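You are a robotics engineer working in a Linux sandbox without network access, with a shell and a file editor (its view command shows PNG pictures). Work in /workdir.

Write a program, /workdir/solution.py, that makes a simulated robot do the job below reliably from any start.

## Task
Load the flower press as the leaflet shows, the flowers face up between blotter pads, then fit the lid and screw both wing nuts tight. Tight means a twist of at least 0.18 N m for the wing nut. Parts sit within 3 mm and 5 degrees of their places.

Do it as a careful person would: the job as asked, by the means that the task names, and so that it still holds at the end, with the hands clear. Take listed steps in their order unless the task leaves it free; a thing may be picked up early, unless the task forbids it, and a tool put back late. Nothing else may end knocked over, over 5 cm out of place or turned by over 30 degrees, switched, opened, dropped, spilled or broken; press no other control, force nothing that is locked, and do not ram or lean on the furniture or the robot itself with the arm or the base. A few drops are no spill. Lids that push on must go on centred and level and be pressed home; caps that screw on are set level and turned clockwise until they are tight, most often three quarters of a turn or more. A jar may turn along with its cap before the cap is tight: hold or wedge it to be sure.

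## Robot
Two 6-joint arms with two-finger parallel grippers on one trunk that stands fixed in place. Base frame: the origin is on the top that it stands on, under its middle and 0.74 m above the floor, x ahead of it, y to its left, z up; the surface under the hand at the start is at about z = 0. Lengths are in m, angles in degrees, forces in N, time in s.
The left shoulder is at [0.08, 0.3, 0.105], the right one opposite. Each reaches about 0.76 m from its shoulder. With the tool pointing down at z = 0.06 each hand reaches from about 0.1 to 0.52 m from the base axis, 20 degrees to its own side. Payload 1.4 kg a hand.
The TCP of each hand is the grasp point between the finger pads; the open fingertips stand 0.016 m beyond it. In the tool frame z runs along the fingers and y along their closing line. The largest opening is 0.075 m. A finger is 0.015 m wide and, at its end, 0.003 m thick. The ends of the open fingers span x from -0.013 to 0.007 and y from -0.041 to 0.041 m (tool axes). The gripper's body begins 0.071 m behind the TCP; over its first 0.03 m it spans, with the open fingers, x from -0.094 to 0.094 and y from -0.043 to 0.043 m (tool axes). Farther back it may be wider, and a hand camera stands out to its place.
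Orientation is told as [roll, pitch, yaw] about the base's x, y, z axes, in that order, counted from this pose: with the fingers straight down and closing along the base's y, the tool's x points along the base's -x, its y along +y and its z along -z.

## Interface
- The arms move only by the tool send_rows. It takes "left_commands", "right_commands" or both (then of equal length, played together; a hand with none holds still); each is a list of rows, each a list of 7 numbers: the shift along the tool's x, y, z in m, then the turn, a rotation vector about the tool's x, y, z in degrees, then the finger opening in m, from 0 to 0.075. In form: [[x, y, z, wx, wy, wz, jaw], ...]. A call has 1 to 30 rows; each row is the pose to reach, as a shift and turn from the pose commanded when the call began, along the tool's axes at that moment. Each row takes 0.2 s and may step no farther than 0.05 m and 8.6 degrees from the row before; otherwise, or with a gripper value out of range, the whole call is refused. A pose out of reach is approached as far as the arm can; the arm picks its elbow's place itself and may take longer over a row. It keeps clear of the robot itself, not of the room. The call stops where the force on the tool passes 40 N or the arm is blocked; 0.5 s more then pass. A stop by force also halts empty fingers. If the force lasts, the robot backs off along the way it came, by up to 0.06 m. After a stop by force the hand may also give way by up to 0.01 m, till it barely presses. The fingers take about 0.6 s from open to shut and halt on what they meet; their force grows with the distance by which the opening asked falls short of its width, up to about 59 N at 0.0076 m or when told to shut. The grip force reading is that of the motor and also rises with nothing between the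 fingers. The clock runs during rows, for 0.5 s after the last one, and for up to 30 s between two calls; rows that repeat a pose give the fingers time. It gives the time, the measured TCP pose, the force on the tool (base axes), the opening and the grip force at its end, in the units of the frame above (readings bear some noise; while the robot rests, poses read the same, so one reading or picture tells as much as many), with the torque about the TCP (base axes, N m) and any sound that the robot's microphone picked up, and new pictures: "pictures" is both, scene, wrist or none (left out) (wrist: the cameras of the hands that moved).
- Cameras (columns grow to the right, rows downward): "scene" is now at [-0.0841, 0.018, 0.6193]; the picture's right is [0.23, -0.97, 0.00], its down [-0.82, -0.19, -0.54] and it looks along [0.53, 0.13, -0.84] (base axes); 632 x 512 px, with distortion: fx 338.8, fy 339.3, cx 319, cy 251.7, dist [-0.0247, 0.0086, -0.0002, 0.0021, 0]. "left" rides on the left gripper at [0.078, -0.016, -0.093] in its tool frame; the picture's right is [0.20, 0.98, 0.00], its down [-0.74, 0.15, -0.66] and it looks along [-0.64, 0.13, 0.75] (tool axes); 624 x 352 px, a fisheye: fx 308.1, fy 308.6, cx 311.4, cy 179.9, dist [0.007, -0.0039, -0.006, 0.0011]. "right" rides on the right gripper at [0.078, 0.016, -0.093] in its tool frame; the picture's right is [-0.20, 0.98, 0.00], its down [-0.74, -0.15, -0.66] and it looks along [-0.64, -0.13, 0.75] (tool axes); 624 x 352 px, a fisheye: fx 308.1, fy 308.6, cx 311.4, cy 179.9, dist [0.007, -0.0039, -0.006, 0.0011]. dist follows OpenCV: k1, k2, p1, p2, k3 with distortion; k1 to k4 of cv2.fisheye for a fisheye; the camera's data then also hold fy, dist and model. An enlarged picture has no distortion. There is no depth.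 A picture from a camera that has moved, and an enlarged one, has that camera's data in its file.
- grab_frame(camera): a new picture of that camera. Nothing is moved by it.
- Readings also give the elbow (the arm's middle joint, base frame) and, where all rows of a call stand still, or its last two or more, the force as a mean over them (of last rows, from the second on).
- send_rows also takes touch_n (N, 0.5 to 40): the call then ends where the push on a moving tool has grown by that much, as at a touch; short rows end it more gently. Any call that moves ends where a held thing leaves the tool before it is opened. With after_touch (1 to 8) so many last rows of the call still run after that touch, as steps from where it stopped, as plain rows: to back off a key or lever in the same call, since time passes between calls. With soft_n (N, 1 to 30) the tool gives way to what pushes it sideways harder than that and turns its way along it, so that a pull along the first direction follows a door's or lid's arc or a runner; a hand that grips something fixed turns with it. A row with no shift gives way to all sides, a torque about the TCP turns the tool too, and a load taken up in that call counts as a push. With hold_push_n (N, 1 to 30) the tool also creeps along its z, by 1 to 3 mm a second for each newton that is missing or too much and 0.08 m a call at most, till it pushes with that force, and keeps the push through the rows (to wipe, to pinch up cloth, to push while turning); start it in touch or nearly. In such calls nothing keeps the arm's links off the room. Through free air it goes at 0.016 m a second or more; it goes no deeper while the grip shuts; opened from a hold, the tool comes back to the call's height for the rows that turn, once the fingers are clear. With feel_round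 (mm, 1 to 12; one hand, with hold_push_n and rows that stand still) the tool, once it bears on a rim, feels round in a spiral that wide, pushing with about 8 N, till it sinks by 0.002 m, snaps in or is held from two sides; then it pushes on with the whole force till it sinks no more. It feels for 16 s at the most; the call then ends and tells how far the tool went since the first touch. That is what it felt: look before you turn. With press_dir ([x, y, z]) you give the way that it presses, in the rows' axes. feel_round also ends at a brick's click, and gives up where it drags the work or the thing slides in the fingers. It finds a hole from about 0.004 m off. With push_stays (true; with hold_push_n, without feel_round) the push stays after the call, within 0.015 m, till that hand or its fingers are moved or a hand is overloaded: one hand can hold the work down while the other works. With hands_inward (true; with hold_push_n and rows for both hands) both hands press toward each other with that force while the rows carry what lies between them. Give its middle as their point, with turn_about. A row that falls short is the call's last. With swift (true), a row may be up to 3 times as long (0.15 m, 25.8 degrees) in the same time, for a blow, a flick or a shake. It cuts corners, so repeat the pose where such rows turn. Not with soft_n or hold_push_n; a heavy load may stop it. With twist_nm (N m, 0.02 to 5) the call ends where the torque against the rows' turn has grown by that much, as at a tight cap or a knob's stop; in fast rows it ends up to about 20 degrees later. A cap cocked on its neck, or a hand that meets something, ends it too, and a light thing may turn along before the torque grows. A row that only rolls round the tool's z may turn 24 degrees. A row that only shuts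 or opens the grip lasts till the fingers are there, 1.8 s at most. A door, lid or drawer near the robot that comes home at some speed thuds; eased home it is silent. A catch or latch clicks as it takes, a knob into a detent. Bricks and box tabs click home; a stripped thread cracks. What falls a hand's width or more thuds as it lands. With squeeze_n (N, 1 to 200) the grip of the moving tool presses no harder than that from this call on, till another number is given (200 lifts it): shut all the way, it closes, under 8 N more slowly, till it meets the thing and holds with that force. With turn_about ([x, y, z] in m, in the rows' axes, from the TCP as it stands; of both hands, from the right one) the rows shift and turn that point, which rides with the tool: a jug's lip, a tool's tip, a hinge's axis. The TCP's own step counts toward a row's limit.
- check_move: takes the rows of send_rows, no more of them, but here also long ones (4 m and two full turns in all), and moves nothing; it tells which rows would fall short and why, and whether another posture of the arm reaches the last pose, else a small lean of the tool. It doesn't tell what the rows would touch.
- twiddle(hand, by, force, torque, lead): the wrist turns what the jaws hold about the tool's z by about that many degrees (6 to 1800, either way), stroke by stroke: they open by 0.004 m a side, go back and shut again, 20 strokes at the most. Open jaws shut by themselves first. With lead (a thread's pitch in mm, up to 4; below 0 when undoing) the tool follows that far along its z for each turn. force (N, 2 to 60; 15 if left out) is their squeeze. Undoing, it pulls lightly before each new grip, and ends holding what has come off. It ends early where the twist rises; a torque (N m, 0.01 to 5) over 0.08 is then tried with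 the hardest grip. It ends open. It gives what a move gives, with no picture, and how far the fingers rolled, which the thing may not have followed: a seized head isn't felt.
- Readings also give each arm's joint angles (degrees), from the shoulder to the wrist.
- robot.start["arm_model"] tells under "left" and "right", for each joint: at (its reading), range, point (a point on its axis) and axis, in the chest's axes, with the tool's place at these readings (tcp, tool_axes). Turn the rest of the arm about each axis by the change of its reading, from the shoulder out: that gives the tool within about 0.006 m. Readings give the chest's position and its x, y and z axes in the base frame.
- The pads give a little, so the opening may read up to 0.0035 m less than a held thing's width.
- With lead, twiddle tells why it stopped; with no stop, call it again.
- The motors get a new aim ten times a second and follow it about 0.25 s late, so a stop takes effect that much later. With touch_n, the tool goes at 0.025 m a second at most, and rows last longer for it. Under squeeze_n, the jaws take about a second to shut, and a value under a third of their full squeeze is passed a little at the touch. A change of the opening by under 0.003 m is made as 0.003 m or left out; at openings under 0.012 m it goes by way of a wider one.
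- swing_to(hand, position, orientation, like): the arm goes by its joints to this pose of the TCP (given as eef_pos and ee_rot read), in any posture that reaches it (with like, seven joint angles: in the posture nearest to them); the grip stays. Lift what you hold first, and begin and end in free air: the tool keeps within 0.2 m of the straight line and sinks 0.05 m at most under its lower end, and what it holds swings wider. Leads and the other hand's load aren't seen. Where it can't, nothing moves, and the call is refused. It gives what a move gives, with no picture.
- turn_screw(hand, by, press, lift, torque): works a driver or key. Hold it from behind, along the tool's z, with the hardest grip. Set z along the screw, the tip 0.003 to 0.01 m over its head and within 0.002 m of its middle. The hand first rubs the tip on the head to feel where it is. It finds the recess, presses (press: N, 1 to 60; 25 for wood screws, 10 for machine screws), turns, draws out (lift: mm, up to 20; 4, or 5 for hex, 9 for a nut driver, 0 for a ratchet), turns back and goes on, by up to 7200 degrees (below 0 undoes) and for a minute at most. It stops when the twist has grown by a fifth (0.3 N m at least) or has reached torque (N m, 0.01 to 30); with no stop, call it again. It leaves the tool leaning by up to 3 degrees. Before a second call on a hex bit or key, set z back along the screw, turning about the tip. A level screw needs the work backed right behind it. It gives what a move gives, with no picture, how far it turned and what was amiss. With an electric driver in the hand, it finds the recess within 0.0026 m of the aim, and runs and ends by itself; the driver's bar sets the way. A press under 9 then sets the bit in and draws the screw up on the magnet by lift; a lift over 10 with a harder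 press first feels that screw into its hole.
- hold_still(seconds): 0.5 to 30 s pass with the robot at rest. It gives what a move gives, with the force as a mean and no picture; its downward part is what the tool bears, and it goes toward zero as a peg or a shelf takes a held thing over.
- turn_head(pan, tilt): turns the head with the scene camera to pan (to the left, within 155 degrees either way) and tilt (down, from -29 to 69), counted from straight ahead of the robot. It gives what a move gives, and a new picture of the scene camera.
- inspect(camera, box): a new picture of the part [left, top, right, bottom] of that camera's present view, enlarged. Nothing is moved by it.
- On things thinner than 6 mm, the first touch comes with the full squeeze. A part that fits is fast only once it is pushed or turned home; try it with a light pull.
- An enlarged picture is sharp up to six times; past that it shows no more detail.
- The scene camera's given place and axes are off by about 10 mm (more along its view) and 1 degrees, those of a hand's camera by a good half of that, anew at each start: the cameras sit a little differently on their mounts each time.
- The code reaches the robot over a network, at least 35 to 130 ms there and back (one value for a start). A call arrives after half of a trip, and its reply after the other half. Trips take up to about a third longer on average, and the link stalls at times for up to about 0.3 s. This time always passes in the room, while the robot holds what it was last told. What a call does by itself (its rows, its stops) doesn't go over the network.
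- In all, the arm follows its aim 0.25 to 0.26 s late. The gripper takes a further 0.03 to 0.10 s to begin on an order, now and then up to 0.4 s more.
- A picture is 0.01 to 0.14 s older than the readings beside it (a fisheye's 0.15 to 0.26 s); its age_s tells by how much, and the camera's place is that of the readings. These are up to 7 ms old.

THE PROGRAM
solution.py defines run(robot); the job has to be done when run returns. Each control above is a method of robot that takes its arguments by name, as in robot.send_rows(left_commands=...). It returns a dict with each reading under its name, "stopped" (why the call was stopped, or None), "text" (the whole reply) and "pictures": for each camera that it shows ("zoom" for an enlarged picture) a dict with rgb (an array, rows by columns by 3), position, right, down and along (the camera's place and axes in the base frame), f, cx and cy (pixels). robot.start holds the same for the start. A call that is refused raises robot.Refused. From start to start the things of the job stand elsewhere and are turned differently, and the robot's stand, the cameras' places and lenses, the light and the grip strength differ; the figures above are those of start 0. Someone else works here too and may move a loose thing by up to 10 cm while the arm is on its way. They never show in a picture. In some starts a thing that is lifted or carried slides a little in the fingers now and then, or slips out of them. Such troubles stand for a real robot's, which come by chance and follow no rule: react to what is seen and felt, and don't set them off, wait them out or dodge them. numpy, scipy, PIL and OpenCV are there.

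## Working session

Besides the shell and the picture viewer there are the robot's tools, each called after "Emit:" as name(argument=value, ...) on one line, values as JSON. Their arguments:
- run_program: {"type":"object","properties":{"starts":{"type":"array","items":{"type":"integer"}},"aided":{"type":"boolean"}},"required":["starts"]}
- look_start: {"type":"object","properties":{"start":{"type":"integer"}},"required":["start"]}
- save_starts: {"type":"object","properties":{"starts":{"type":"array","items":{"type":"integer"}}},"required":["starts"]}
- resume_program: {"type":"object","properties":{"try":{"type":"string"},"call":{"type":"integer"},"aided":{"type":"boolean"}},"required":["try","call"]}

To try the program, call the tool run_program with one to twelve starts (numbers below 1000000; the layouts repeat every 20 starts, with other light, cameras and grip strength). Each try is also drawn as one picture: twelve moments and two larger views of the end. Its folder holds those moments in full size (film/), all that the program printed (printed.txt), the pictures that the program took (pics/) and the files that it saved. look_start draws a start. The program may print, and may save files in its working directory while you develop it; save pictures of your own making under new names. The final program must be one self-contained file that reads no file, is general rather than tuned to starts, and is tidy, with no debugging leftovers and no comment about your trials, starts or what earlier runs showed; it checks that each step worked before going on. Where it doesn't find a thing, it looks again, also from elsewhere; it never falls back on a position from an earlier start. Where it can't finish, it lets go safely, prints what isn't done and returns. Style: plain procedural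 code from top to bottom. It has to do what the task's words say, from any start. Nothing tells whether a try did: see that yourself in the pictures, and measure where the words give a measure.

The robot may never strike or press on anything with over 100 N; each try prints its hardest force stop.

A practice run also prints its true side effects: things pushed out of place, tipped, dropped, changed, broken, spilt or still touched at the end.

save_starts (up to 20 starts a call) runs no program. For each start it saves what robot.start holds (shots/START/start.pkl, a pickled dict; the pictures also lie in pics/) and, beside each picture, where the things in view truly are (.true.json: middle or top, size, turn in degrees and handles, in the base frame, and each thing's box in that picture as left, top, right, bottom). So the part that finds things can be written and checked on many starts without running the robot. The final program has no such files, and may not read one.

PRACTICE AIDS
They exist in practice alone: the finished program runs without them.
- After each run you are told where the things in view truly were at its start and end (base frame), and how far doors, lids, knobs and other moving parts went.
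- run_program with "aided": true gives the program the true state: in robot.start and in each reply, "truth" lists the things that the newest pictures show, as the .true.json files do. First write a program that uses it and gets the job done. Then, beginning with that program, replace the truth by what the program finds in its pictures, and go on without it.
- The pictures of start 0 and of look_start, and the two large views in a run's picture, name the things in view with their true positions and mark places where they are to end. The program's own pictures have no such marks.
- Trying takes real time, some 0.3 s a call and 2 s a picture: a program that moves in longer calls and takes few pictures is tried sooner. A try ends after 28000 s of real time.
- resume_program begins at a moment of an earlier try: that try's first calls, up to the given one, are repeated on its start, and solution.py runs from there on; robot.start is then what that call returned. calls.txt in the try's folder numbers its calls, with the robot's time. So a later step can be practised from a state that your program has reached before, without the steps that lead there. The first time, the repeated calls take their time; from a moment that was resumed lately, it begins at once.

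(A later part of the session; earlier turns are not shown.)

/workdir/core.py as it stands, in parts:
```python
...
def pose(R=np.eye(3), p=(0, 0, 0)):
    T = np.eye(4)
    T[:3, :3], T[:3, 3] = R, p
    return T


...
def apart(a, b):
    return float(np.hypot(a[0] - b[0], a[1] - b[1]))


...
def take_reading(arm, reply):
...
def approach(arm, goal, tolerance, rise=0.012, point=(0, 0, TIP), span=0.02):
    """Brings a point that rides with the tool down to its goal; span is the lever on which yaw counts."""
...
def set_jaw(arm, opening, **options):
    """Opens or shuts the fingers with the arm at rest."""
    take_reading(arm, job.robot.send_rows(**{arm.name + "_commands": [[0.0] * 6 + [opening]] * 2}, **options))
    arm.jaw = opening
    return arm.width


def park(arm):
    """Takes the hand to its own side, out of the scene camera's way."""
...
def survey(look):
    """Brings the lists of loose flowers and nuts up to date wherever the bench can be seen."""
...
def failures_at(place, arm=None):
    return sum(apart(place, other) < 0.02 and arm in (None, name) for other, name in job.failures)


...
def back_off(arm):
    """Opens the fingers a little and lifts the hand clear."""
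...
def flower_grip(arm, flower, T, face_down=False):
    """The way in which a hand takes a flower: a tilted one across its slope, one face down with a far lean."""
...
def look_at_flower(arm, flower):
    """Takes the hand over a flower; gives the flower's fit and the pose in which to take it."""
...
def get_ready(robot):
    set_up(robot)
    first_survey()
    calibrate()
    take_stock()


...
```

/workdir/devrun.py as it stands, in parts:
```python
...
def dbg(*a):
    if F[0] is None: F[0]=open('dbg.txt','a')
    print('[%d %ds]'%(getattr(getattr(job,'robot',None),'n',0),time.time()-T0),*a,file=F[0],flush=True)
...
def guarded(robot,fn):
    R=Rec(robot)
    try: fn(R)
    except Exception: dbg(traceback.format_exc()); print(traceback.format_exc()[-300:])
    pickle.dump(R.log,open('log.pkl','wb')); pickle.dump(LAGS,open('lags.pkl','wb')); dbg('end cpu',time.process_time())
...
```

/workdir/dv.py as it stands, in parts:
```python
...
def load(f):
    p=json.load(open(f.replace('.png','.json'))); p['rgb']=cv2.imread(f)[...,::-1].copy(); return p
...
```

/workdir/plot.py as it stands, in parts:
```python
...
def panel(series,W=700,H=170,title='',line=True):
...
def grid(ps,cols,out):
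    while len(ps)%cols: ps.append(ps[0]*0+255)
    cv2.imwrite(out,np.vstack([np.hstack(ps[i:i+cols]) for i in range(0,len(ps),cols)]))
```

View /workdir/tmp/a.png

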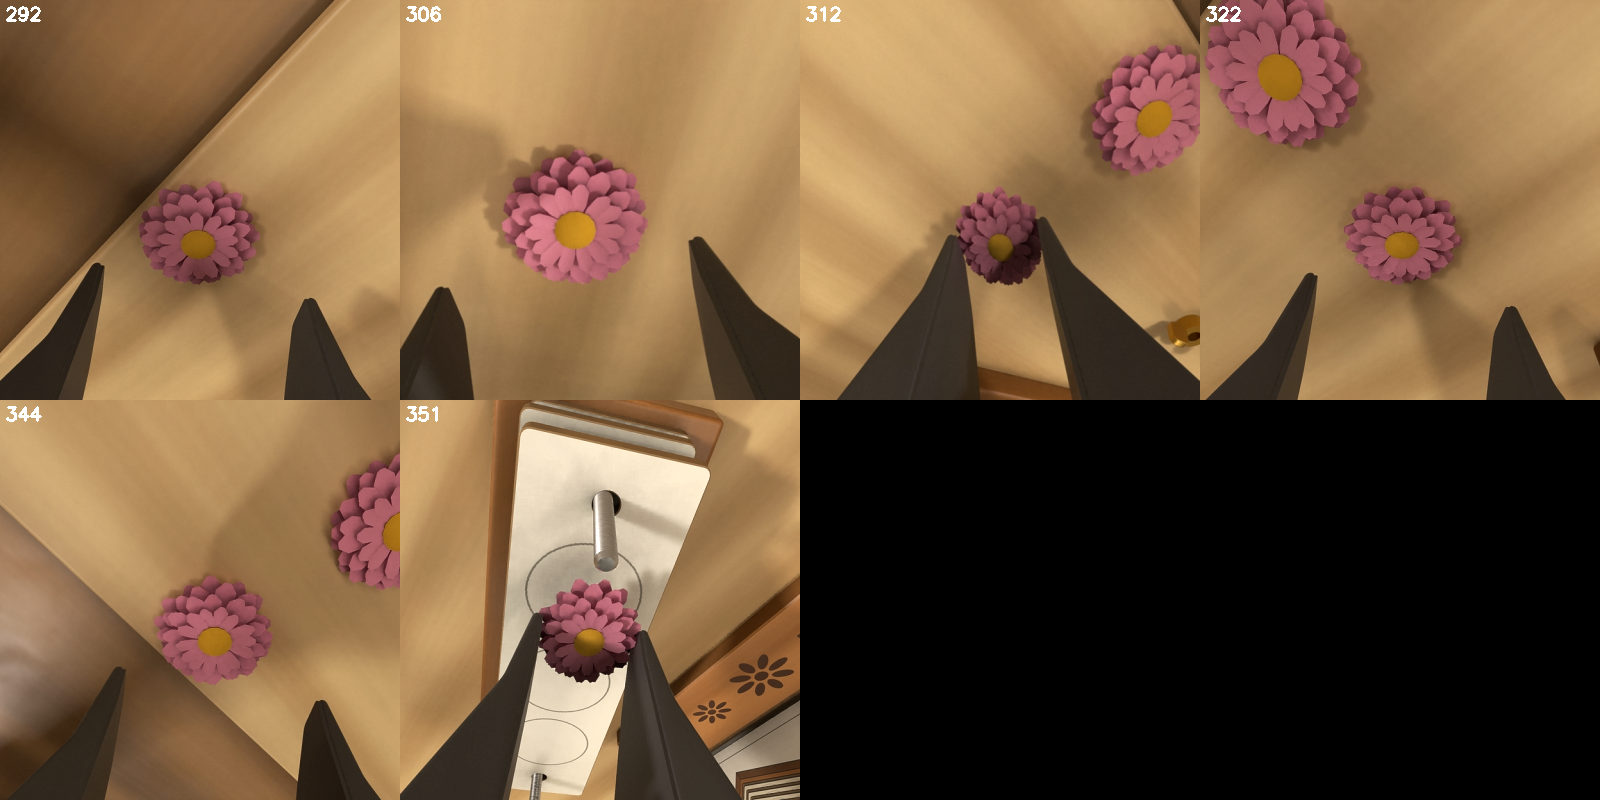

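```bash
cd /workdir && python3 - <<'E'
import pickle,glob
seen={}
for f in sorted(glob.glob('runs/0*/log.pkl')):
    try: L=pickle.load(open(f,'rb'))
    except Exception: continue
    if not L or len(L[0])!=4 or not isinstance(L[0][2],dict): continue
    for n,name,kw,r in L:
        if name not in seen: seen[name]=(f,[k for k in r if not k.startswith('right')][:12])
for k,v in seen.items(): print(k,v)
E
sed -n 300,326p runs/029_start6/calls.txt | cut -c1-120; cut -c1-200 runs/026_start0/dbg.txt | grep -v -E "glide|see |survey" | head -30
```

```text
send_rows ('runs/006_start0/log.pkl', ['stopped', 'time', 'left_eef_pos', 'left_ee_rot', 'left_contact_force', 'left_wrist_torque', 'left_width', 'left_grasp_force', 'left_joint angles', 'left_elbow', "left joints allow a turn about the tool's z of", 'chest position'])
inspect ('runs/006_start0/log.pkl', ['stopped', '3.07 times; it has an f, cx and cy of its own'])
swing_to ('runs/011_start0/log.pkl', ['stopped', 'time', 'left_eef_pos', 'left_ee_rot', 'left_contact_force', 'left_wrist_torque', 'left_width', 'left_grasp_force', 'left_joint angles', 'left_elbow', 'chest position', 'chest axes'])
hold_still ('runs/022_start0/log.pkl', ['stopped', 'time', 'left_eef_pos', 'left_ee_rot', 'left_contact_force', 'left_mean force', 'left_wrist_torque', 'left_width', 'left_grasp_force', 'left_joint angles', 'left_elbow', 'chest position'])
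300 717.0 s send_rows
301 717.0 s inspect
302 717.2 s inspect
303 722.3 s send_rows
304 729.0 s send_rows
305 729.7 s send_rows
306 729.8 s inspect
307 733.1 s send_rows
308 736.7 s send_rows
309 738.3 s send_rows
310 740.9 s send_rows
311 745.7 s send_rows
312 745.8 s inspect
313 749.6 s send_rows
314 751.0 s send_rows
315 752.5 s send_rows
316 753.9 s send_rows
317 755.6 s send_rows
318 755.7 s inspect
319 760.0 s send_rows
320 760.1 s inspect
321 766.2 s send_rows
322 766.2 s inspect
323 770.9 s send_rows
324 772.5 s send_rows
325 775.2 s send_rows
326 776.8 s send_rows
[44 1s] 1 1.1s 54.0/0.2 2.3s 30.0/0.1
[44 3s] 2 1.0s 54.0/0.1 2.3s 28.9/0.1
[44 5s] 3 1.0s 54.0/0.0 2.3s 28.9/0.0
[44 7s] 5 1.1s 54.0/0.0 2.0s 30.0/0.0
[44 9s] 7 1.1s 54.0/0.0 2.1s 30.0/0.1
[44 10s] 9 1.0s 54.0/0.0 2.8s 28.9/0.0
[48 19s] FLOWER yellow [ 0.2197 -0.0258  0.0125] steps left
[49 28s]    ['1.5s 41.0/0.0', '1.4s 36.9/0.2', '1.6s 33.8/2.7', '1.3s 29.6/5.1!'] (25.8/20.7) 1.2s 54.0/0.0
[50 34s]    ['1.7s 41.0/0.1', '1.4s 37.2/0.2', '1.3s 36.1/0.1', '0.9s 30.4/1.8'] (30.4/1.2) 1.3s 54.3/0.0
[51 40s]    ['1.3s 42.6/0.0', '1.3s 38.4/0.1', '0.9s 34.6/0.0', '1.4s 30.4/0.6'] (30.4/0.4) 1.3s 53.6/0.0
[52 45s]    ['1.4s 40.7/0.1', '0.9s 36.5/0.0', '1.1s 33.4/0.1', '1.4s 32.7/0.0'] (32.7/0.0) 1.3s 54.0/0.1
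[53 50s]    ['1.5s 40.7/0.1', '1.4s 36.9/0.0', '0.8s 32.7/0.1', '1.4s 32.7/0.1'] (32.7/0.1) 1.2s 53.6/0.0
[54 55s]    ['1.5s 40.7/0.1', '1.4s 36.5/0.0', '1.3s 35.7/0.1', '1.4s 31.5/0.2'] (31.5/0.0) 1.2s 53.6/0.1
[61 69s] FLOWER purple [ 0.3354 -0.0254  0.0125] 0.026 left
[63 77s]    ['1.0s 43.7/0.1', '0.9s 38.8/0.1', '1.4s 35.7/0.1', '1.0s 32.3/2.6!', '1.1s 29.3/6.5!', '0.9s 27.0/9.6'] (27.0/10.1) (27.0/9.9) 1.2s 54.0/0.1
[75 105s] FLOWER pink [ 0.3218 -0.1174  0.0125] 0.023 right
[77 116s]    ['1.0s 44.1/0.0', '1.1s 39.1/0.1', '1.0s 34.2/1.8', '1.5s 32.7/0.1', '1.0s 28.9/2.6!', '1.1s 27.0/5.4', '0.8s 23.9/11.6'] (23.9/11.7) (23.9/12.2) 1.3s 54.0/0.0
[84 165s] FLOWER pink [ 0.419  -0.0766  0.0125] 3 right
[86 171s]    1.9s 33.4/7.4 (32.7/2.6) (32.7/2.3) 1.2s 53.6/0.1
[88 179s]    2.1s 31.9/4.3 (31.5/3.7) (31.5/3.3) 1.3s 54.3/0.2
[90 185s]    2.1s 32.7/5.3 (31.9/2.9) (31.9/2.6) 1.2s 54.0/0.0
[92 190s]    2.1s 31.9/4.3 (31.5/3.5) (31.5/3.1) 1.3s 53.6/0.0
[94 197s]    2.0s 31.9/7.3 (31.5/3.6) (31.5/3.6) 1.3s 54.3/0.0
[96 202s]    2.1s 32.3/4.5 (31.9/2.9) (31.9/2.6) 1.3s 54.0/0.0
[103 223s] FLOWER pink [ 0.3846 -0.1764  0.0125] 1 right
[105 228s]    2.1s 32.7/3.9 (32.7/1.8) (32.7/1.8) 1.2s 54.3/0.1
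[107 234s]    2.7s 31.2/4.2 (31.2/3.6) (31.2/3.4) 1.3s 54.0/0.1
[109 239s]    1.9s 33.1/6.0 (32.3/2.2) (32.3/2.0) 1.3s 54.3/0.0
[111 245s]    2.0s 33.4/11.0 (31.9/2.4) (31.9/2.7) 1.3s 54.0/0.1
[113 251s]    2.6s 31.5/3.6 (31.5/3.3) (31.5/3.4) 1.3s 53.6/0.1
```

```bash
cd /workdir && python3 - <<'E'
import pickle,numpy as np,collections
rows=pickle.load(open('/workdir/tmp/pin.pkl','rb'))
R=[r for r in rows if r[4]==0 and len(r[8])>1 and r[8][1][0]>0.022]
d=collections.defaultdict(list)
for r in R: d[(r[3],r[0].split('_')[1],r[2][0])].append((r[6],r[8][1][0]*1000))
for k in sorted(d):
    v=np.array(d[k]); print(k,len(v),'long %d'%(v[:,0]>2.45).sum(),'w %.1f min %.1f'%(np.median(v[:,1]),v[:,1].min()),end=' | ')
E
cat > solution.py <<'E'
import sys; sys.path.insert(0,'/workdir')
from devrun import *
def main(R):
    core.get_ready(R)
    rng=np.random.default_rng(0); data=[]
    r=job.robot.grab_frame(camera='left'); dbg('grab keys',[k for k in r][:8])
    r=job.robot.check_move(left_commands=[[0.]*6+[0.075]]); dbg('check keys',[k for k in r][:8])
    for k,(colour,sq) in enumerate((('yellow',1),('purple',3),('pink',5))):
        try:
            survey(scene_view)
            f=min((t for t in job.things if t.kind==colour and not failures_at(t.p)),key=lambda t:apart(t.p,(0.27,0.0)))
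            g=[flower_grip(arm,f,pose(p=f.p-FLOWER_MIDDLE)) for arm in job.arms]
            arm=min(filter(None,g),key=lambda g:g.cost).arm; a=arm.name
            park(job.right if arm is job.left else job.left)
            fit,grip=look_at_flower(arm,f); approach(arm,grip,0.0014,0.014)
            dbg('FLOWER',colour,f.p,sq,a)
            for rep in range(30):
                t0=job.robot.last['time']; seq=[]
                rows=[[0,0,1e-4,0,0,0,0.0],[0,0,0,0,0,0,0.0]]
                r=job.robot.send_rows(**{a+'_commands':rows},squeeze_n=sq); seq.append(r)
                time.sleep(rng.uniform(0,0.6))
                for j in range(4): seq.append(job.robot.hold_still(seconds=0.5))
                seq=[(round(r['time']-t0,2),r[a+'_width'],r[a+'_grasp_force']) for r in seq]
                data.append((sq,seq)); dbg(seq)
                set_jaw(arm,0.054)
            back_off(arm); park(arm)
        except (Mishap,Trouble) as e: dbg('FAIL',e); [back_off(x) for x in job.arms]
    pickle.dump(data,open('pinch.pkl','wb'))
def run(robot): guarded(robot,main)
E
```

```text
(2, 'start0', 'l') 10 long 5 w 31.7 min 25.8 | (2, 'start0', 'r') 6 long 2 w 31.5 min 30.0 | (2, 'start1', 'l') 10 long 2 w 32.2 min 30.7 | (2, 'start1', 'r') 5 long 2 w 32.3 min 31.3 | (2, 'start12', 'l') 11 long 2 w 31.5 min 30.6 | (2, 'start12', 'r') 5 long 1 w 31.5 min 31.0 | (2, 'start17', 'l') 15 long 5 w 32.5 min 29.9 | (2, 'start17', 'r') 4 long 2 w 31.1 min 30.7 | (2, 'start18', 'l') 9 long 3 w 33.4 min 30.4 | (2, 'start18', 'r') 7 long 2 w 32.2 min 30.7 | (2, 'start2', 'l') 10 long 3 w 31.8 min 28.1 | (2, 'start2', 'r') 4 long 2 w 31.6 min 31.4 | (2, 'start4', 'l') 12 long 5 w 31.5 min 29.5 | (2, 'start4', 'r') 4 long 1 w 32.2 min 29.2 | (2, 'start5', 'l') 10 long 5 w 30.6 min 29.2 | (2, 'start5',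 'r') 5 long 3 w 31.6 min 30.4 | (2, 'start6', 'l') 10 long 5 w 31.4 min 30.4 | (2, 'start6', 'r') 6 long 2 w 31.9 min 27.3 | (2, 'start7', 'l') 9 long 5 w 30.8 min 27.5 | (2, 'start7', 'r') 5 long 2 w 32.5 min 30.3 | (2, 'start9', 'l') 12 long 3 w 31.7 min 30.0 | (2, 'start9', 'r') 6 long 2 w 31.5 min 30.7 | (3, 'start0', 'l') 31 long 6 w 31.5 min 24.3 | (3, 'start0', 'r') 15 long 1 w 31.2 min 29.3 | (3, 'start11', 'l') 9 long 0 w 30.8 min 29.7 | (3, 'start11', 'r') 3 long 1 w 31.4 min 30.5 | (3, 'start4', 'l') 21 long 0 w 31.3 min 27.4 | (3, 'start4', 'r') 9 long 1 w 30.6 min 29.9 | (3, 'start6', 'l') 45 long 4 w 31.5 min 29.4 | (3, 'start6', 'r') 13 long 1 w 31.5 min 28.3 | 
```

Emit:
run_program(starts=[6,7])

```text
start 6: the program ran to its end; ended at 912 s after 601 calls; force stops 0; side effects: press daisy0 broken; picture: runs/030_start6/film.png
truly, at the start (base frame, m): press base middle [0.372, 0.141, 0.052], turned 110.0 degrees; blotter pad middle [0.241, 0.41, 0.019], turned -90.0 degrees; yellow chrysanthemum head middle [0.498, -0.06, 0.013], turned -3.0 degrees; yellow chrysanthemum head middle [0.396, -0.136, 0.013], turned -145.0 degrees; yellow chrysanthemum head middle [0.295, -0.127, 0.013], turned 176.0 degrees; blotter pad middle [0.325, 0.41, 0.019], turned -90.0 degrees; purple aster head middle [0.278, -0.056, 0.013], turned -88.0 degrees; purple aster head middle [0.382, -0.035, 0.013], turned -108.0 degrees; purple aster head middle [0.492, -0.186, 0.01], turned 24.0 degrees; blotter pad middle [0.409, 0.41, 0.019], turned -90.0 degrees; pink daisy head middle [0.221, 0.024, 0.013], turned -87.0 degrees; pink daisy head middle [0.27, -0.187, 0.01], turned 85.0 degrees; pink daisy head middle [0.44, -0.04, 0.013],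 turned -101.0 degrees; blotter pad middle [0.493, 0.41, 0.019], turned -90.0 degrees; press lid middle [0.489, 0.17, 0.014], turned -90.0 degrees; wing nut middle [0.267, 0.22, 0.017], turned -110.0 degrees
truly, at the end (base frame, m): press base middle [0.372, 0.141, 0.052], turned 110.0 degrees; blotter pad middle [0.241, 0.41, 0.019], turned -90.0 degrees; yellow chrysanthemum head middle [0.498, -0.06, 0.013], turned -3.0 degrees; yellow chrysanthemum head middle [0.396, -0.136, 0.013], turned -145.0 degrees; yellow chrysanthemum head middle [0.296, -0.126, 0.013], turned 177.0 degrees; blotter pad middle [0.325, 0.41, 0.019], turned -90.0 degrees; purple aster head middle [0.279, -0.058, 0.013], turned -88.0 degrees; purple aster head middle [0.382, -0.035, 0.013], turned -108.0 degrees; purple aster head middle [0.492, -0.186, 0.01], turned 24.0 degrees; blotter pad middle [0.409, 0.41, 0.019], turned -90.0 degrees; pink daisy head middle [0.222, 0.023, 0.013], turned -74.0 degrees; pink daisy head middle [0.27, -0.188, 0.01], turned 85.0 degrees; pink daisy head middle [0.44, -0.04, 0.013], turned -102.0 degrees; blotter pad middle [0.493, 0.41, 0.019], turned -90.0 degrees; press lid middle [0.489, 0.17, 0.014], turned -90.0 degrees; wing nut middle [0.267, 0.22, 0.017], turned -110.0 degrees

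start 7: the program ran to its end; ended at 914 s after 607 calls; force stops 0; side effects: press chrysanthemum0 broken; press daisy0 broken; picture: runs/030_start7/film.png
truly, at the start (base frame, m): press base middle [0.335, 0.102, 0.052], turned -91.0 degrees; blotter pad middle [0.191, 0.36, 0.019], turned -90.0 degrees; yellow chrysanthemum head middle [0.163, 0.003, 0.013], turned 13.0 degrees; yellow chrysanthemum head middle [0.293, -0.242, 0.009], turned -174.0 degrees; yellow chrysanthemum head middle [0.457, -0.132, 0.013], turned 89.0 degrees; blotter pad middle [0.275, 0.36, 0.019], turned -90.0 degrees; purple aster head middle [0.358, -0.241, 0.009], turned 91.0 degrees; purple aster head middle [0.317, -0.045, 0.013], turned 8.0 degrees; purple aster head middle [0.473, -0.189, 0.013], turned 156.0 degrees; blotter pad middle [0.359, 0.36, 0.019], turned -90.0 degrees; pink daisy head middle [0.255, -0.053, 0.013], turned -22.0 degrees; pink daisy head middle [0.289, -0.118, 0.013], turned -136.0 degrees; pink daisy head middle [0.448, -0.058, 0.013], turned -28.0 degrees; blotter pad middle [0.443, 0.36, 0.019], turned -90.0 degrees; press lid middle [0.439, 0.12, 0.014], turned -90.0 degrees; wing nut middle [0.204, 0.154, 0.017], turned 84.0 degrees
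truly, at the end (base frame, m): press base middle [0.335, 0.102, 0.052], turned -91.0 degrees; blotter pad middle [0.191, 0.36, 0.019], turned -90.0 degrees; yellow chrysanthemum head middle [0.163, 0.001, 0.013], turned 8.0 degrees; yellow chrysanthemum head middle [0.293, -0.242, 0.009], turned -174.0 degrees; yellow chrysanthemum head middle [0.457, -0.132, 0.013], turned 89.0 degrees; blotter pad middle [0.275, 0.36, 0.019], turned -90.0 degrees; purple aster head middle [0.358, -0.241, 0.009], turned 91.0 degrees; purple aster head middle [0.319, -0.046, 0.013], turned 7.0 degrees; purple aster head middle [0.473, -0.189, 0.013], turned 156.0 degrees; blotter pad middle [0.359, 0.36, 0.019], turned -90.0 degrees; pink daisy head middle [0.255, -0.052, 0.013], turned -16.0 degrees; pink daisy head middle [0.289, -0.118, 0.013], turned -136.0 degrees; pink daisy head middle [0.448, -0.058, 0.013], turned -27.0 degrees; blotter pad middle [0.443, 0.36, 0.019], turned -90.0 degrees; press lid middle [0.439, 0.12, 0.014], turned -90.0 degrees; wing nut middle [0.204, 0.154, 0.017], turned 84.0 degrees
```

```bash
cd /workdir && grep -E "keys|FLOWER|FAIL" runs/030_start6/dbg.txt runs/030_start7/dbg.txt | cut -c1-200; cat plot.py | head -40
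```

```text
runs/030_start6/dbg.txt:[40 119s] grab keys ['stopped', 'text', 'taken', 'pictures']
runs/030_start6/dbg.txt:[41 119s] check keys ['stopped', 'text', 'every row is in reach', 'pictures']
runs/030_start6/dbg.txt:[45 127s] FLOWER yellow [ 0.3005 -0.1266  0.0125] 1 right
runs/030_start6/dbg.txt:[233 403s] FLOWER purple [ 0.2791 -0.0573  0.0125] 3 left
runs/030_start6/dbg.txt:[419 703s] FLOWER pink [0.2233 0.0236 0.0125] 5 left
runs/030_start7/dbg.txt:[45 143s] grab keys ['stopped', 'text', 'taken', 'pictures']
runs/030_start7/dbg.txt:[46 143s] check keys ['stopped', 'text', 'every row is in reach', 'pictures']
runs/030_start7/dbg.txt:[50 263s] FLOWER yellow [0.1607 0.0015 0.0125] 1 left
runs/030_start7/dbg.txt:[237 544s] FLOWER purple [ 0.3154 -0.047   0.0125] 3 left
runs/030_start7/dbg.txt:[425 852s] FLOWER pink [ 0.2524 -0.0551  0.0125] 5 left
import numpy as np, cv2
COL=[(200,80,0),(0,100,255),(0,160,0),(0,0,220),(160,0,160),(0,150,150),(90,90,90)]
def panel(series,W=700,H=170,title='',line=True):
    im=np.full((H,W,3),255,np.uint8)
    S=[(np.arange(len(s)),np.asarray(s,float)) if not isinstance(s,tuple) else (np.asarray(s[0],float),np.asarray(s[1],float)) for s in series]
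    xs=np.concatenate([s[0] for s in S]); ys=np.concatenate([s[1] for s in S])
    x0,x1,y0,y1=np.nanmin(xs),np.nanmax(xs),np.nanmin(ys),np.nanmax(ys)
    if y1==y0:y1=y0+1
    if x1==x0:x1=x0+1
    fx=lambda x:(50+(x-x0)/(x1-x0)*(W-60)); fy=lambda y:(H-18-(y-y0)/(y1-y0)*(H-30))
    def ticks(a,b):
        st=10**np.floor(np.log10((b-a)/3)); st*= [1,2,5,10][int(np.searchsorted([1.5,3,7],(b-a)/3/st))]
        return np.arange(np.ceil(a/st)*st,b,st)
    for t in ticks(y0,y1):
        cv2.line(im,(50,int(fy(t))),(W,int(fy(t))),(220,220,220)); cv2.putText(im,'%g'%round(t,6),(2,int(fy(t))+4),0,0.38,(0,0,0))
    for t in ticks(x0,x1):
        cv2.line(im,(int(fx(t)),0),(int(fx(t)),H-15),(220,220,220)); cv2.putText(im,'%g'%round(t,6),(int(fx(t))-8,H-3),0,0.38,(0,0,0))
    for k,(x,y) in enumerate(S):
        ok=np.isfinite(y); P=np.c_[fx(x[ok]),fy(y[ok])].astype(np.int32)
        if line: cv2.polylines(im,[P],False,COL[k%7],1,cv2.LINE_AA)
        for p in P: cv2.circle(im,tuple(int(v) for v in p),2,COL[k%7],-1)
    cv2.putText(im,title,(55,12),0,0.45,(0,0,0)); return im
def grid(ps,cols,out):
    while len(ps)%cols: ps.append(ps[0]*0+255)
    cv2.imwrite(out,np.vstack([np.hstack(ps[i:i+cols]) for i in range(0,len(ps),cols)]))
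```

```bash
cd /workdir && cat > tmp/pp.py <<'E'
import sys; sys.path.insert(0,'/workdir')
import pickle,numpy as np
from plot import *
ps=[]
for s in (6,7):
    D=pickle.load(open('runs/030_start%d/pinch.pkl'%s,'rb'))
    for sq in (1,3,5):
        S=[np.array(q) for k,q in D if k==sq]
        ps.append(panel([(q[1:,0],q[1:,1]*1000) for q in S],W=600,H=260,title='start %d sq %d width'%(s,sq)))
        ps.append(panel([(q[1:,0],q[1:,2]) for q in S],W=600,H=260,title='force'))
        print(s,sq,'first',np.median([q[0] for q in S],0),'final',np.sort([q[-1,1]*1000 for q in S]).round(1)[[0,1,2,7,15,22,29]])
grid(ps,2,'tmp/a.png')
E
python3 tmp/pp.py
```

```text
6 1 first [2.2   0.035 0.7  ] final [31.8 32.5 32.5 34.7 35.  35.3 36. ]
6 3 first [2.2    0.0318 3.45  ] final [30.8 30.8 31.5 31.5 31.5 31.8 32.9]
6 5 first [2.6     0.02675 4.8    ] final [25.9 25.9 26.2 26.6 26.9 26.9 27.6]
7 1 first [2.2     0.03415 1.05   ] final [28.1 28.1 31.8 32.1 35.  35.4 35.9]
7 3 first [2.2    0.0316 3.3   ] final [29.4 29.6 30.4 31.5 31.6 32.  32.5]
7 5 first [2.75  0.027 4.4  ] final [24.7 24.8 25.2 26.  27.  27.4 31.5]
```

View /workdir/tmp/a.png

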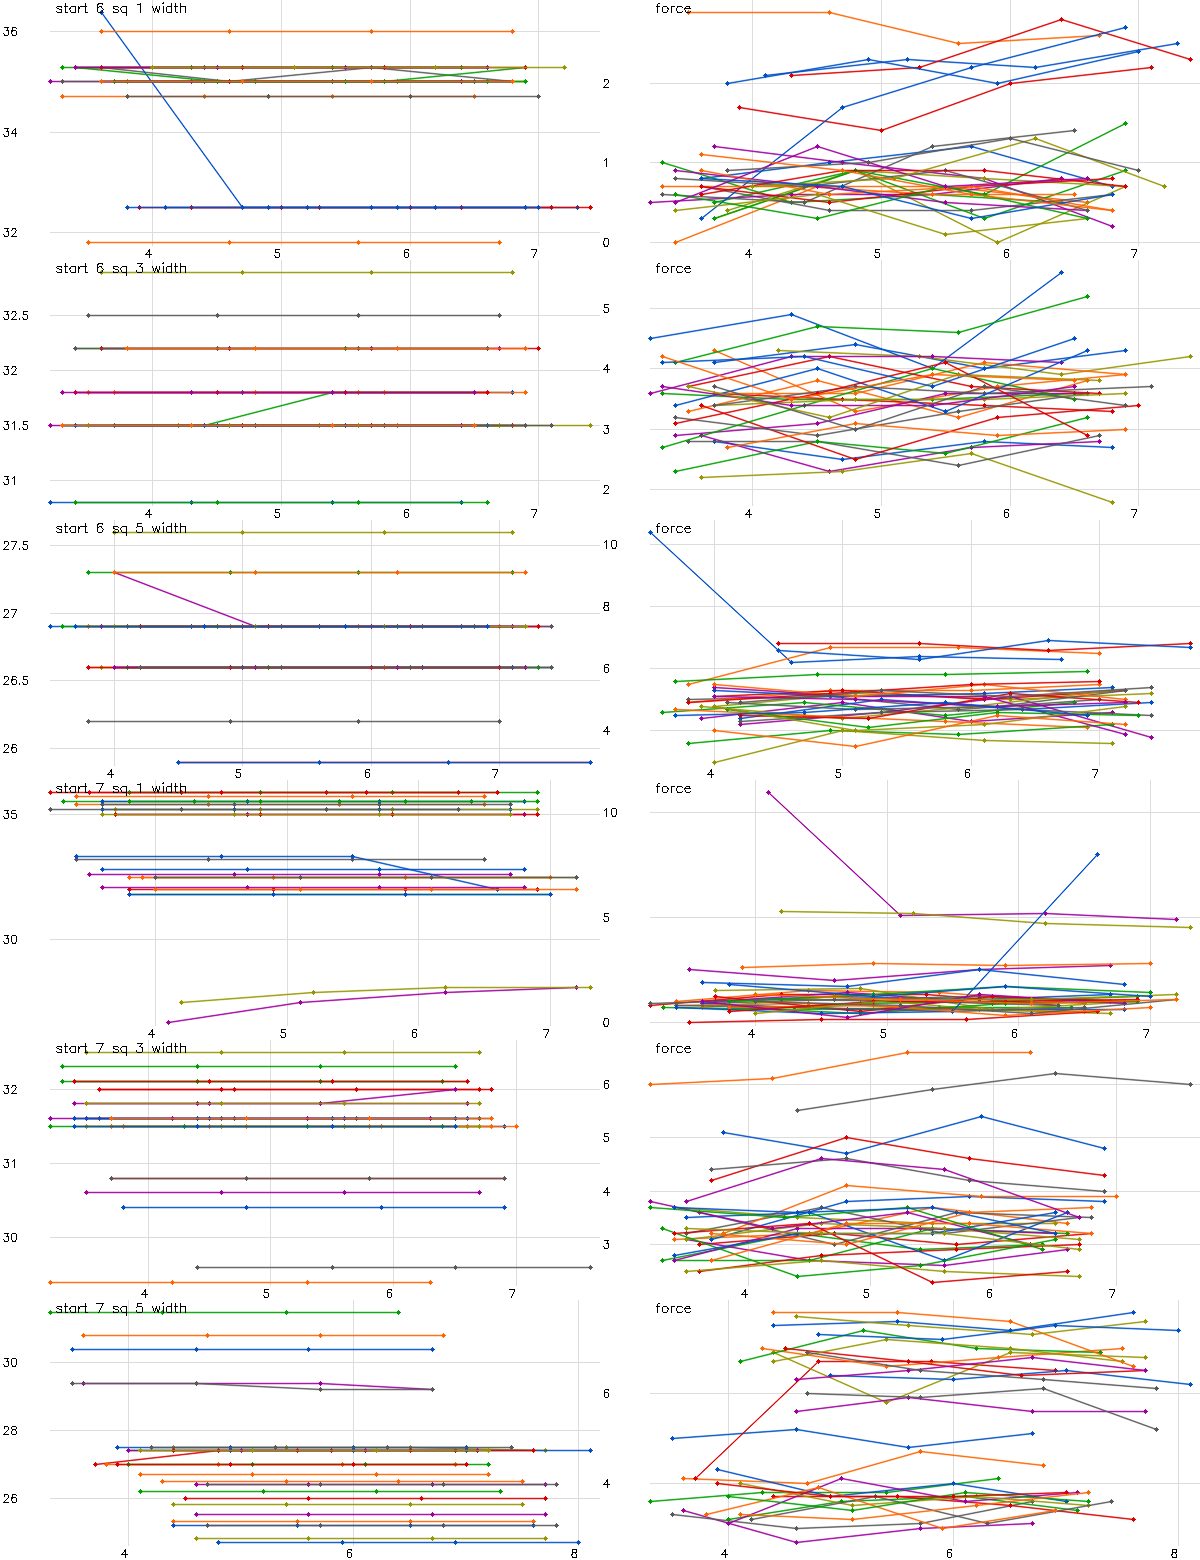

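```bash
cd /workdir; python3 - <<'E'
import pickle,numpy as np
rows=pickle.load(open('/workdir/tmp/pin.pkl','rb'))
for r in rows:
    if r[3]==3 and r[4]==0 and len(r[8])>1 and (0.022<r[8][1][0]<0.0297 or r[8][1][0]<0.022):
        L=pickle.load(open('runs/%s/log.pkl'%r[0],'rb')); e=[x for x in L if x[0]==r[1]][0][3]
        print(r[0],r[1],r[2][0],'dt %.1f'%r[6],'pitch %.0f'%np.hypot(*e[r[2]+'_ee_rot'][:2]),' '.join('%.1f/%.1f'%(w*1000,g) for w,g in r[8][:3]))
E
```

```text
013_start0 255 r dt 2.0 pitch 2 33.4/2.3 29.3/5.9
013_start11 110 l dt 1.9 pitch 2 32.1/13.9 0.0/20.9
013_start4 222 r dt 2.0 pitch 5 32.8/2.3 17.6/0.1
013_start6 403 l dt 2.0 pitch 2 32.9/2.3 29.4/6.4
013_start6 692 l dt 5.7 pitch 3 35.7/4.4 0.0/39.2
013_start6 705 l dt 5.8 pitch 2 37.4/2.1 1.0/0.0
016_start0 282 r dt 3.0 pitch 3 29.6/6.6 29.6/6.5 29.6/6.0
016_start4 85 r dt 2.1 pitch 4 31.0/6.1 11.5/0.0
016_start4 97 l dt 2.2 pitch 6 31.7/3.1 0.7/0.0
016_start4 141 l dt 2.0 pitch 5 31.7/3.1 14.8/0.1
016_start4 363 l dt 2.0 pitch 6 31.7/4.9 0.0/0.0
016_start4 399 l dt 2.2 pitch 5 31.3/2.0 27.4/6.5 27.4/7.0
024_start0 52 l dt 2.4 pitch 1 29.6/2.2 0.0/25.8
024_start0 64 l dt 2.5 pitch 39 31.5/11.8 24.3/7.6 24.3/7.2
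024_start0 83 l dt 3.2 pitch 2 25.8/7.3 25.8/7.5 25.8/6.5
024_start6 47 r dt 3.0 pitch 40 29.4/18.9 28.3/6.4 28.3/6.2
024_start6 98 l dt 2.9 pitch 39 29.4/5.5 29.4/5.3 29.4/5.3
```

```bash
cd /workdir && cat > solution.py <<'E'
import sys; sys.path.insert(0,'/workdir')
from devrun import *
def main(R):
    core.get_ready(R)
    data=[]; shift=int(R.start['left_joint angles'][3]*10)%3
    for k,colour in enumerate(LAYERS):
        sq=(2.5,3,3.5)[(k+shift)%3]
        try:
            survey(scene_view)
            f=min((t for t in job.things if t.kind==colour and not failures_at(t.p)),key=lambda t:apart(t.p,(0.27,0.0)))
            g=[flower_grip(arm,f,pose(p=f.p-FLOWER_MIDDLE)) for arm in job.arms]
            arm=min(filter(None,g),key=lambda g:g.cost).arm; a=arm.name
            park(job.right if arm is job.left else job.left)
            fit,grip=look_at_flower(arm,f); approach(arm,grip,0.0014,0.014)
            dbg('FLOWER',colour,f.p,sq,a)
            for rep in range(60):
                t0=job.robot.last['time']; seq=[]
                seq.append(job.robot.send_rows(**{a+'_commands':[[0.]*7]},squeeze_n=sq))
                seq.append(job.robot.send_rows(**{a+'_commands':[[0,0,1e-4,0,0,0,0.0]]*3+[[0.]*7]},squeeze_n=1))
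                seq=[(round(r['time']-t0,2),r[a+'_width'],r[a+'_grasp_force']) for r in seq]
                data.append((sq,colour,seq))
                take_reading(arm,job.robot.send_rows(**{a+'_commands':[[0.]*6+[0.054]]}))
            back_off(arm); park(arm)
        except (Mishap,Trouble) as e: dbg('FAIL',e); [back_off(x) for x in job.arms]
    pickle.dump(data,open('pinch.pkl','wb'))
def run(robot): guarded(robot,main)
E
```

```text
(no output)
```

Emit:
run_program(starts=[3,8,10,13,14,15])

```text
start 3: the program ran to its end; ended at 1062 s after 603 calls; force stops 0; side effects: press chrysanthemum0 broken; shirt is still touched; picture: runs/031_start3/film.png
truly, at the start (base frame, m): press base middle [0.327, 0.12, 0.052], turned -90.0 degrees; blotter pad middle [0.191, 0.36, 0.019], turned -90.0 degrees; yellow chrysanthemum head middle [0.257, -0.043, 0.013], turned 159.0 degrees; yellow chrysanthemum head middle [0.319, -0.234, 0.011], turned 140.0 degrees; yellow chrysanthemum head middle [0.447, -0.123, 0.013], turned 46.0 degrees; blotter pad middle [0.275, 0.36, 0.019], turned -90.0 degrees; purple aster head middle [0.237, -0.113, 0.013], turned -39.0 degrees; purple aster head middle [0.317, -0.045, 0.013], turned 8.0 degrees; purple aster head middle [0.412, -0.193, 0.013], turned 55.0 degrees; blotter pad middle [0.359, 0.36, 0.019], turned -90.0 degrees; pink daisy head middle [0.229, -0.184, 0.013], turned -146.0 degrees; pink daisy head middle [0.322, -0.117, 0.013], turned 149.0 degrees; pink daisy head middle [0.402, -0.049, 0.013], turned -164.0 degrees; blotter pad middle [0.443, 0.36, 0.019], turned -90.0 degrees; press lid middle [0.439, 0.12, 0.014], turned -90.0 degrees; wing nut middle [0.217, 0.17, 0.017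], turned -110.0 degrees
truly, at the end (base frame, m): press base middle [0.327, 0.12, 0.052], turned -90.0 degrees; blotter pad middle [0.191, 0.36, 0.019], turned -90.0 degrees; yellow chrysanthemum head middle [0.26, -0.046, 0.013], turned 141.0 degrees; yellow chrysanthemum head middle [0.319, -0.235, 0.011], turned 139.0 degrees; yellow chrysanthemum head middle [0.447, -0.123, 0.013], turned 46.0 degrees; blotter pad middle [0.275, 0.36, 0.019], turned -90.0 degrees; purple aster head middle [0.237, -0.113, 0.013], turned -39.0 degrees; purple aster head middle [0.317, -0.045, 0.013], turned 10.0 degrees; purple aster head middle [0.412, -0.193, 0.013], turned 55.0 degrees; blotter pad middle [0.359, 0.36, 0.019], turned -90.0 degrees; pink daisy head middle [0.229, -0.184, 0.013], turned -146.0 degrees; pink daisy head middle [0.325, -0.114, 0.013], turned 140.0 degrees; pink daisy head middle [0.402, -0.049, 0.013], turned -164.0 degrees; blotter pad middle [0.443, 0.36, 0.019], turned -90.0 degrees; press lid middle [0.439, 0.12, 0.014], turned -90.0 degrees; wing nut middle [0.217, 0.17, 0.017], turned -110.0 degrees

start 8: the program ran to its end; ended at 1012 s after 603 calls; force stops 0; side effects: shirt is still touched; picture: runs/031_start8/film.png
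truly, at the start (base frame, m): press base middle [0.327, 0.12, 0.052], turned -90.0 degrees; blotter pad middle [0.191, 0.36, 0.019], turned -90.0 degrees; yellow chrysanthemum head middle [0.257, -0.024, 0.013], turned -18.0 degrees; yellow chrysanthemum head middle [0.491, -0.204, 0.009], turned -90.0 degrees; yellow chrysanthemum head middle [0.407, -0.121, 0.013], turned -86.0 degrees; blotter pad middle [0.275, 0.36, 0.019], turned -90.0 degrees; purple aster head middle [0.478, -0.141, 0.013], turned -85.0 degrees; purple aster head middle [0.317, -0.045, 0.013], turned 8.0 degrees; purple aster head middle [0.403, -0.241, 0.009], turned 8.0 degrees; blotter pad middle [0.359, 0.36, 0.019], turned -90.0 degrees; pink daisy head middle [0.375, -0.183, 0.013], turned -76.0 degrees; pink daisy head middle [0.322, -0.117, 0.013], turned 149.0 degrees; pink daisy head middle [0.402, -0.049, 0.013], turned -164.0 degrees; blotter pad middle [0.443, 0.36, 0.019], turned -90.0 degrees; press lid middle [0.439, 0.12, 0.014], turned -90.0 degrees; wing nut middle [0.217, 0.17, 0.017], turned -110.0 degrees
truly, at the end (base frame, m): press base middle [0.327, 0.12, 0.052], turned -90.0 degrees; blotter pad middle [0.191, 0.36, 0.019], turned -90.0 degrees; yellow chrysanthemum head middle [0.26, -0.026, 0.013], turned -13.0 degrees; yellow chrysanthemum head middle [0.492, -0.204, 0.009], turned -90.0 degrees; yellow chrysanthemum head middle [0.407, -0.121, 0.013], turned -86.0 degrees; blotter pad middle [0.275, 0.36, 0.019], turned -90.0 degrees; purple aster head middle [0.478, -0.141, 0.013], turned -85.0 degrees; purple aster head middle [0.319, -0.045, 0.013], turned 2.0 degrees; purple aster head middle [0.403, -0.241, 0.009], turned 8.0 degrees; blotter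 pad middle [0.359, 0.36, 0.019], turned -90.0 degrees; pink daisy head middle [0.375, -0.183, 0.013], turned -76.0 degrees; pink daisy head middle [0.321, -0.117, 0.013], turned 140.0 degrees; pink daisy head middle [0.402, -0.049, 0.013], turned -164.0 degrees; blotter pad middle [0.443, 0.36, 0.019], turned -90.0 degrees; press lid middle [0.439, 0.12, 0.014], turned -90.0 degrees; wing nut middle [0.217, 0.17, 0.017], turned -110.0 degrees

start 10: the program ran to its end; ended at 1046 s after 603 calls; force stops 0; side effects: press chrysanthemum0 broken; press aster1 broken; press daisy1 broken; picture: runs/031_start10/film.png
truly, at the start (base frame, m): press base middle [0.327, 0.12, 0.052], turned -90.0 degrees; blotter pad middle [0.191, 0.36, 0.019], turned -90.0 degrees; yellow chrysanthemum head middle [0.184, 0.008, 0.013], turned 10.0 degrees; yellow chrysanthemum head middle [0.319, -0.218, 0.013], turned -19.0 degrees; yellow chrysanthemum head middle [0.322, -0.122, 0.013], turned -89.0 degrees; blotter pad middle [0.275, 0.36, 0.019], turned -90.0 degrees; purple aster head middle [0.209, -0.126, 0.013], turned -105.0 degrees; purple aster head middle [0.351, -0.026, 0.013], turned 96.0 degrees; purple aster head middle [0.487, -0.215, 0.011], turned -129.0 degrees; blotter pad middle [0.359, 0.36, 0.019], turned -90.0 degrees; pink daisy head middle [0.418, -0.178, 0.013], turned 129.0 degrees; pink daisy head middle [0.216, -0.052, 0.013], turned 103.0 degrees; pink daisy head middle [0.434, -0.076, 0.013], turned -77.0 degrees; blotter pad middle [0.443, 0.36, 0.019], turned -90.0 degrees; press lid middle [0.439, 0.12, 0.014], turned -90.0 degrees; wing nut middle [0.217, 0.17, 0.017], turned -110.0 degrees
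truly, at the end (base frame, m): press base middle [0.327, 0.12, 0.052], turned -90.0 degrees; blotter pad middle [0.191, 0.36, 0.019], turned -90.0 degrees; yellow chrysanthemum head middle [0.185, 0.007, 0.013], turned 9.0 degrees; yellow chrysanthemum head middle [0.319, -0.218, 0.013], turned -19.0 degrees; yellow chrysanthemum head middle [0.322, -0.122, 0.013], turned -89.0 degrees; blotter pad middle [0.275, 0.36, 0.019], turned -90.0 degrees; purple aster head middle [0.209, -0.126, 0.013], turned -105.0 degrees; purple aster head middle [0.353, -0.027, 0.013], turned 97.0 degrees; purple aster head middle [0.487, -0.215, 0.011], turned -129.0 degrees; blotter pad middle [0.359, 0.36, 0.019], turned -90.0 degrees; pink daisy head middle [0.418, -0.178, 0.013], turned 129.0 degrees; pink daisy head middle [0.217, -0.053, 0.013], turned 100.0 degrees; pink daisy head middle [0.434, -0.076, 0.013], turned -77.0 degrees; blotter pad middle [0.443, 0.36, 0.019], turned -90.0 degrees; press lid middle [0.439, 0.12, 0.014], turned -90.0 degrees; wing nut middle [0.217, 0.17, 0.017], turned -110.0 degrees

start 13: the program ran to its end; ended at 989 s after 605 calls; force stops 0; side effects: shirt is still touched; picture: runs/031_start13/film.png
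truly, at the start (base frame, m): press base middle [0.327, 0.12, 0.052], turned -90.0 degrees; blotter pad middle [0.191, 0.36, 0.019], turned -90.0 degrees; yellow chrysanthemum head middle [0.213, -0.008, 0.013], turned -34.0 degrees; yellow chrysanthemum head middle [0.35, -0.204, 0.013], turned -107.0 degrees; yellow chrysanthemum head middle [0.274, -0.211, 0.013], turned 12.0 degrees; blotter pad middle [0.275, 0.36, 0.019], turned -90.0 degrees; purple aster head middle [0.237, -0.113, 0.013], turned -39.0 degrees; purple aster head middle [0.317, -0.045, 0.013], turned 8.0 degrees; purple aster head middle [0.489, -0.123, 0.01], turned -172.0 degrees; blotter pad middle [0.359, 0.36, 0.019], turned -90.0 degrees; pink daisy head middle [0.21, -0.234, 0.011], turned -92.0 degrees; pink daisy head middle [0.339, -0.132, 0.013], turned -120.0 degrees; pink daisy head middle [0.404, -0.028, 0.013], turned -74.0 degrees; blotter pad middle [0.443, 0.36, 0.019], turned -90.0 degrees; press lid middle [0.439, 0.12, 0.014], turned -90.0 degrees; wing nut middle [0.217, 0.17, 0.017], turned -110.0 degrees
truly, at the end (base frame, m): press base middle [0.327, 0.12, 0.052], turned -90.0 degrees; blotter pad middle [0.191, 0.36, 0.019], turned -90.0 degrees; yellow chrysanthemum head middle [0.215, -0.012, 0.013], turned -46.0 degrees; yellow chrysanthemum head middle [0.35, -0.204, 0.013], turned -107.0 degrees; yellow chrysanthemum head middle [0.274, -0.211, 0.013], turned 12.0 degrees; blotter pad middle [0.275, 0.36, 0.019], turned -90.0 degrees; purple aster head middle [0.237, -0.113, 0.013], turned -39.0 degrees; purple aster head middle [0.317, -0.045, 0.013], turned 7.0 degrees; purple aster head middle [0.49, -0.123, 0.01], turned -172.0 degrees; blotter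 pad middle [0.359, 0.36, 0.019], turned -90.0 degrees; pink daisy head middle [0.21, -0.235, 0.011], turned -92.0 degrees; pink daisy head middle [0.339, -0.132, 0.013], turned -120.0 degrees; pink daisy head middle [0.403, -0.026, 0.013], turned -82.0 degrees; blotter pad middle [0.443, 0.36, 0.019], turned -90.0 degrees; press lid middle [0.439, 0.12, 0.014], turned -90.0 degrees; wing nut middle [0.217, 0.17, 0.017], turned -110.0 degrees

start 14: the program ran to its end; ended at 1033 s after 602 calls; force stops 0; side effects: press aster1 broken; shirt is still touched; picture: runs/031_start14/film.png
truly, at the start (base frame, m): press base middle [0.327, 0.12, 0.052], turned -90.0 degrees; blotter pad middle [0.191, 0.36, 0.019], turned -90.0 degrees; yellow chrysanthemum head middle [0.232, -0.041, 0.013], turned -180.0 degrees; yellow chrysanthemum head middle [0.344, -0.216, 0.013], turned 115.0 degrees; yellow chrysanthemum head middle [0.473, -0.147, 0.013], turned 6.0 degrees; blotter pad middle [0.275, 0.36, 0.019], turned -90.0 degrees; purple aster head middle [0.217, -0.092, 0.013], turned -1.0 degrees; purple aster head middle [0.309, -0.026, 0.013], turned 169.0 degrees; purple aster head middle [0.47, -0.229, 0.013], turned 130.0 degrees; blotter pad middle [0.359, 0.36, 0.019], turned -90.0 degrees; pink daisy head middle [0.216, -0.174, 0.013], turned 96.0 degrees; pink daisy head middle [0.394, -0.139, 0.013], turned 25.0 degrees; pink daisy head middle [0.43, -0.043, 0.013], turned 22.0 degrees; blotter pad middle [0.443, 0.36, 0.019], turned -90.0 degrees; press lid middle [0.439, 0.12, 0.014], turned -90.0 degrees; wing nut middle [0.217, 0.17, 0.017], turned -110.0 degrees
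truly, at the end (base frame, m): press base middle [0.327, 0.12, 0.052], turned -90.0 degrees; blotter pad middle [0.191, 0.36, 0.019], turned -90.0 degrees; yellow chrysanthemum head middle [0.234, -0.044, 0.013], turned -169.0 degrees; yellow chrysanthemum head middle [0.344, -0.216, 0.013], turned 115.0 degrees; yellow chrysanthemum head middle [0.473, -0.147, 0.013], turned 6.0 degrees; blotter pad middle [0.275, 0.36, 0.019], turned -90.0 degrees; purple aster head middle [0.217, -0.092, 0.013], turned -1.0 degrees; purple aster head middle [0.311, -0.028, 0.013], turned 177.0 degrees; purple aster head middle [0.47, -0.229, 0.013], turned 130.0 degrees; blotter pad middle [0.359, 0.36, 0.019], turned -90.0 degrees; pink daisy head middle [0.216, -0.174, 0.013], turned 96.0 degrees; pink daisy head middle [0.394, -0.139, 0.013], turned 25.0 degrees; pink daisy head middle [0.431, -0.042, 0.013], turned 24.0 degrees; blotter pad middle [0.443, 0.36, 0.019], turned -90.0 degrees; press lid middle [0.439, 0.12, 0.014], turned -90.0 degrees; wing nut middle [0.217, 0.17, 0.017], turned -110.0 degrees

start 15: the program ran to its end; ended at 1101 s after 604 calls; force stops 0; side effects: press aster1 broken; press daisy2 broken; shirt is still touched; picture: runs/031_start15/film.png
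truly, at the start (base frame, m): press base middle [0.327, 0.12, 0.052], turned -90.0 degrees; blotter pad middle [0.191, 0.36, 0.019], turned -90.0 degrees; yellow chrysanthemum head middle [0.171, -0.012, 0.013], turned -117.0 degrees; yellow chrysanthemum head middle [0.372, -0.198, 0.013], turned -67.0 degrees; yellow chrysanthemum head middle [0.407, -0.121, 0.013], turned -86.0 degrees; blotter pad middle [0.275, 0.36, 0.019], turned -90.0 degrees; purple aster head middle [0.237, -0.113, 0.013], turned -39.0 degrees; purple aster head middle [0.318, -0.098, 0.013], turned 44.0 degrees; purple aster head middle [0.464, -0.235, 0.011], turned 26.0 degrees; blotter pad middle [0.359, 0.36, 0.019], turned -90.0 degrees; pink daisy head middle [0.207, -0.184, 0.013], turned 26.0 degrees; pink daisy head middle [0.492, -0.157, 0.009], turned 26.0 degrees; pink daisy head middle [0.402, -0.049, 0.013], turned -164.0 degrees; blotter pad middle [0.443, 0.36, 0.019], turned -90.0 degrees; press lid middle [0.439, 0.12, 0.014], turned -90.0 degrees; wing nut middle [0.202, 0.179, 0.017], turned -12.0 degrees
truly, at the end (base frame, m): press base middle [0.327, 0.12, 0.052], turned -90.0 degrees; blotter pad middle [0.191, 0.36, 0.019], turned -90.0 degrees; yellow chrysanthemum head middle [0.172, -0.013, 0.013], turned -115.0 degrees; yellow chrysanthemum head middle [0.372, -0.198, 0.013], turned -67.0 degrees; yellow chrysanthemum head middle [0.407, -0.121, 0.013], turned -86.0 degrees; blotter pad middle [0.275, 0.36, 0.019], turned -90.0 degrees; purple aster head middle [0.237, -0.113, 0.013], turned -39.0 degrees; purple aster head middle [0.319, -0.099, 0.013], turned 58.0 degrees; purple aster head middle [0.464, -0.236, 0.01], turned 26.0 degrees; blotter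 pad middle [0.359, 0.36, 0.019], turned -90.0 degrees; pink daisy head middle [0.207, -0.184, 0.013], turned 27.0 degrees; pink daisy head middle [0.493, -0.157, 0.009], turned 26.0 degrees; pink daisy head middle [0.4, -0.049, 0.013], turned -159.0 degrees; blotter pad middle [0.443, 0.36, 0.019], turned -90.0 degrees; press lid middle [0.439, 0.12, 0.014], turned -90.0 degrees; wing nut middle [0.202, 0.179, 0.017], turned -12.0 degrees
```

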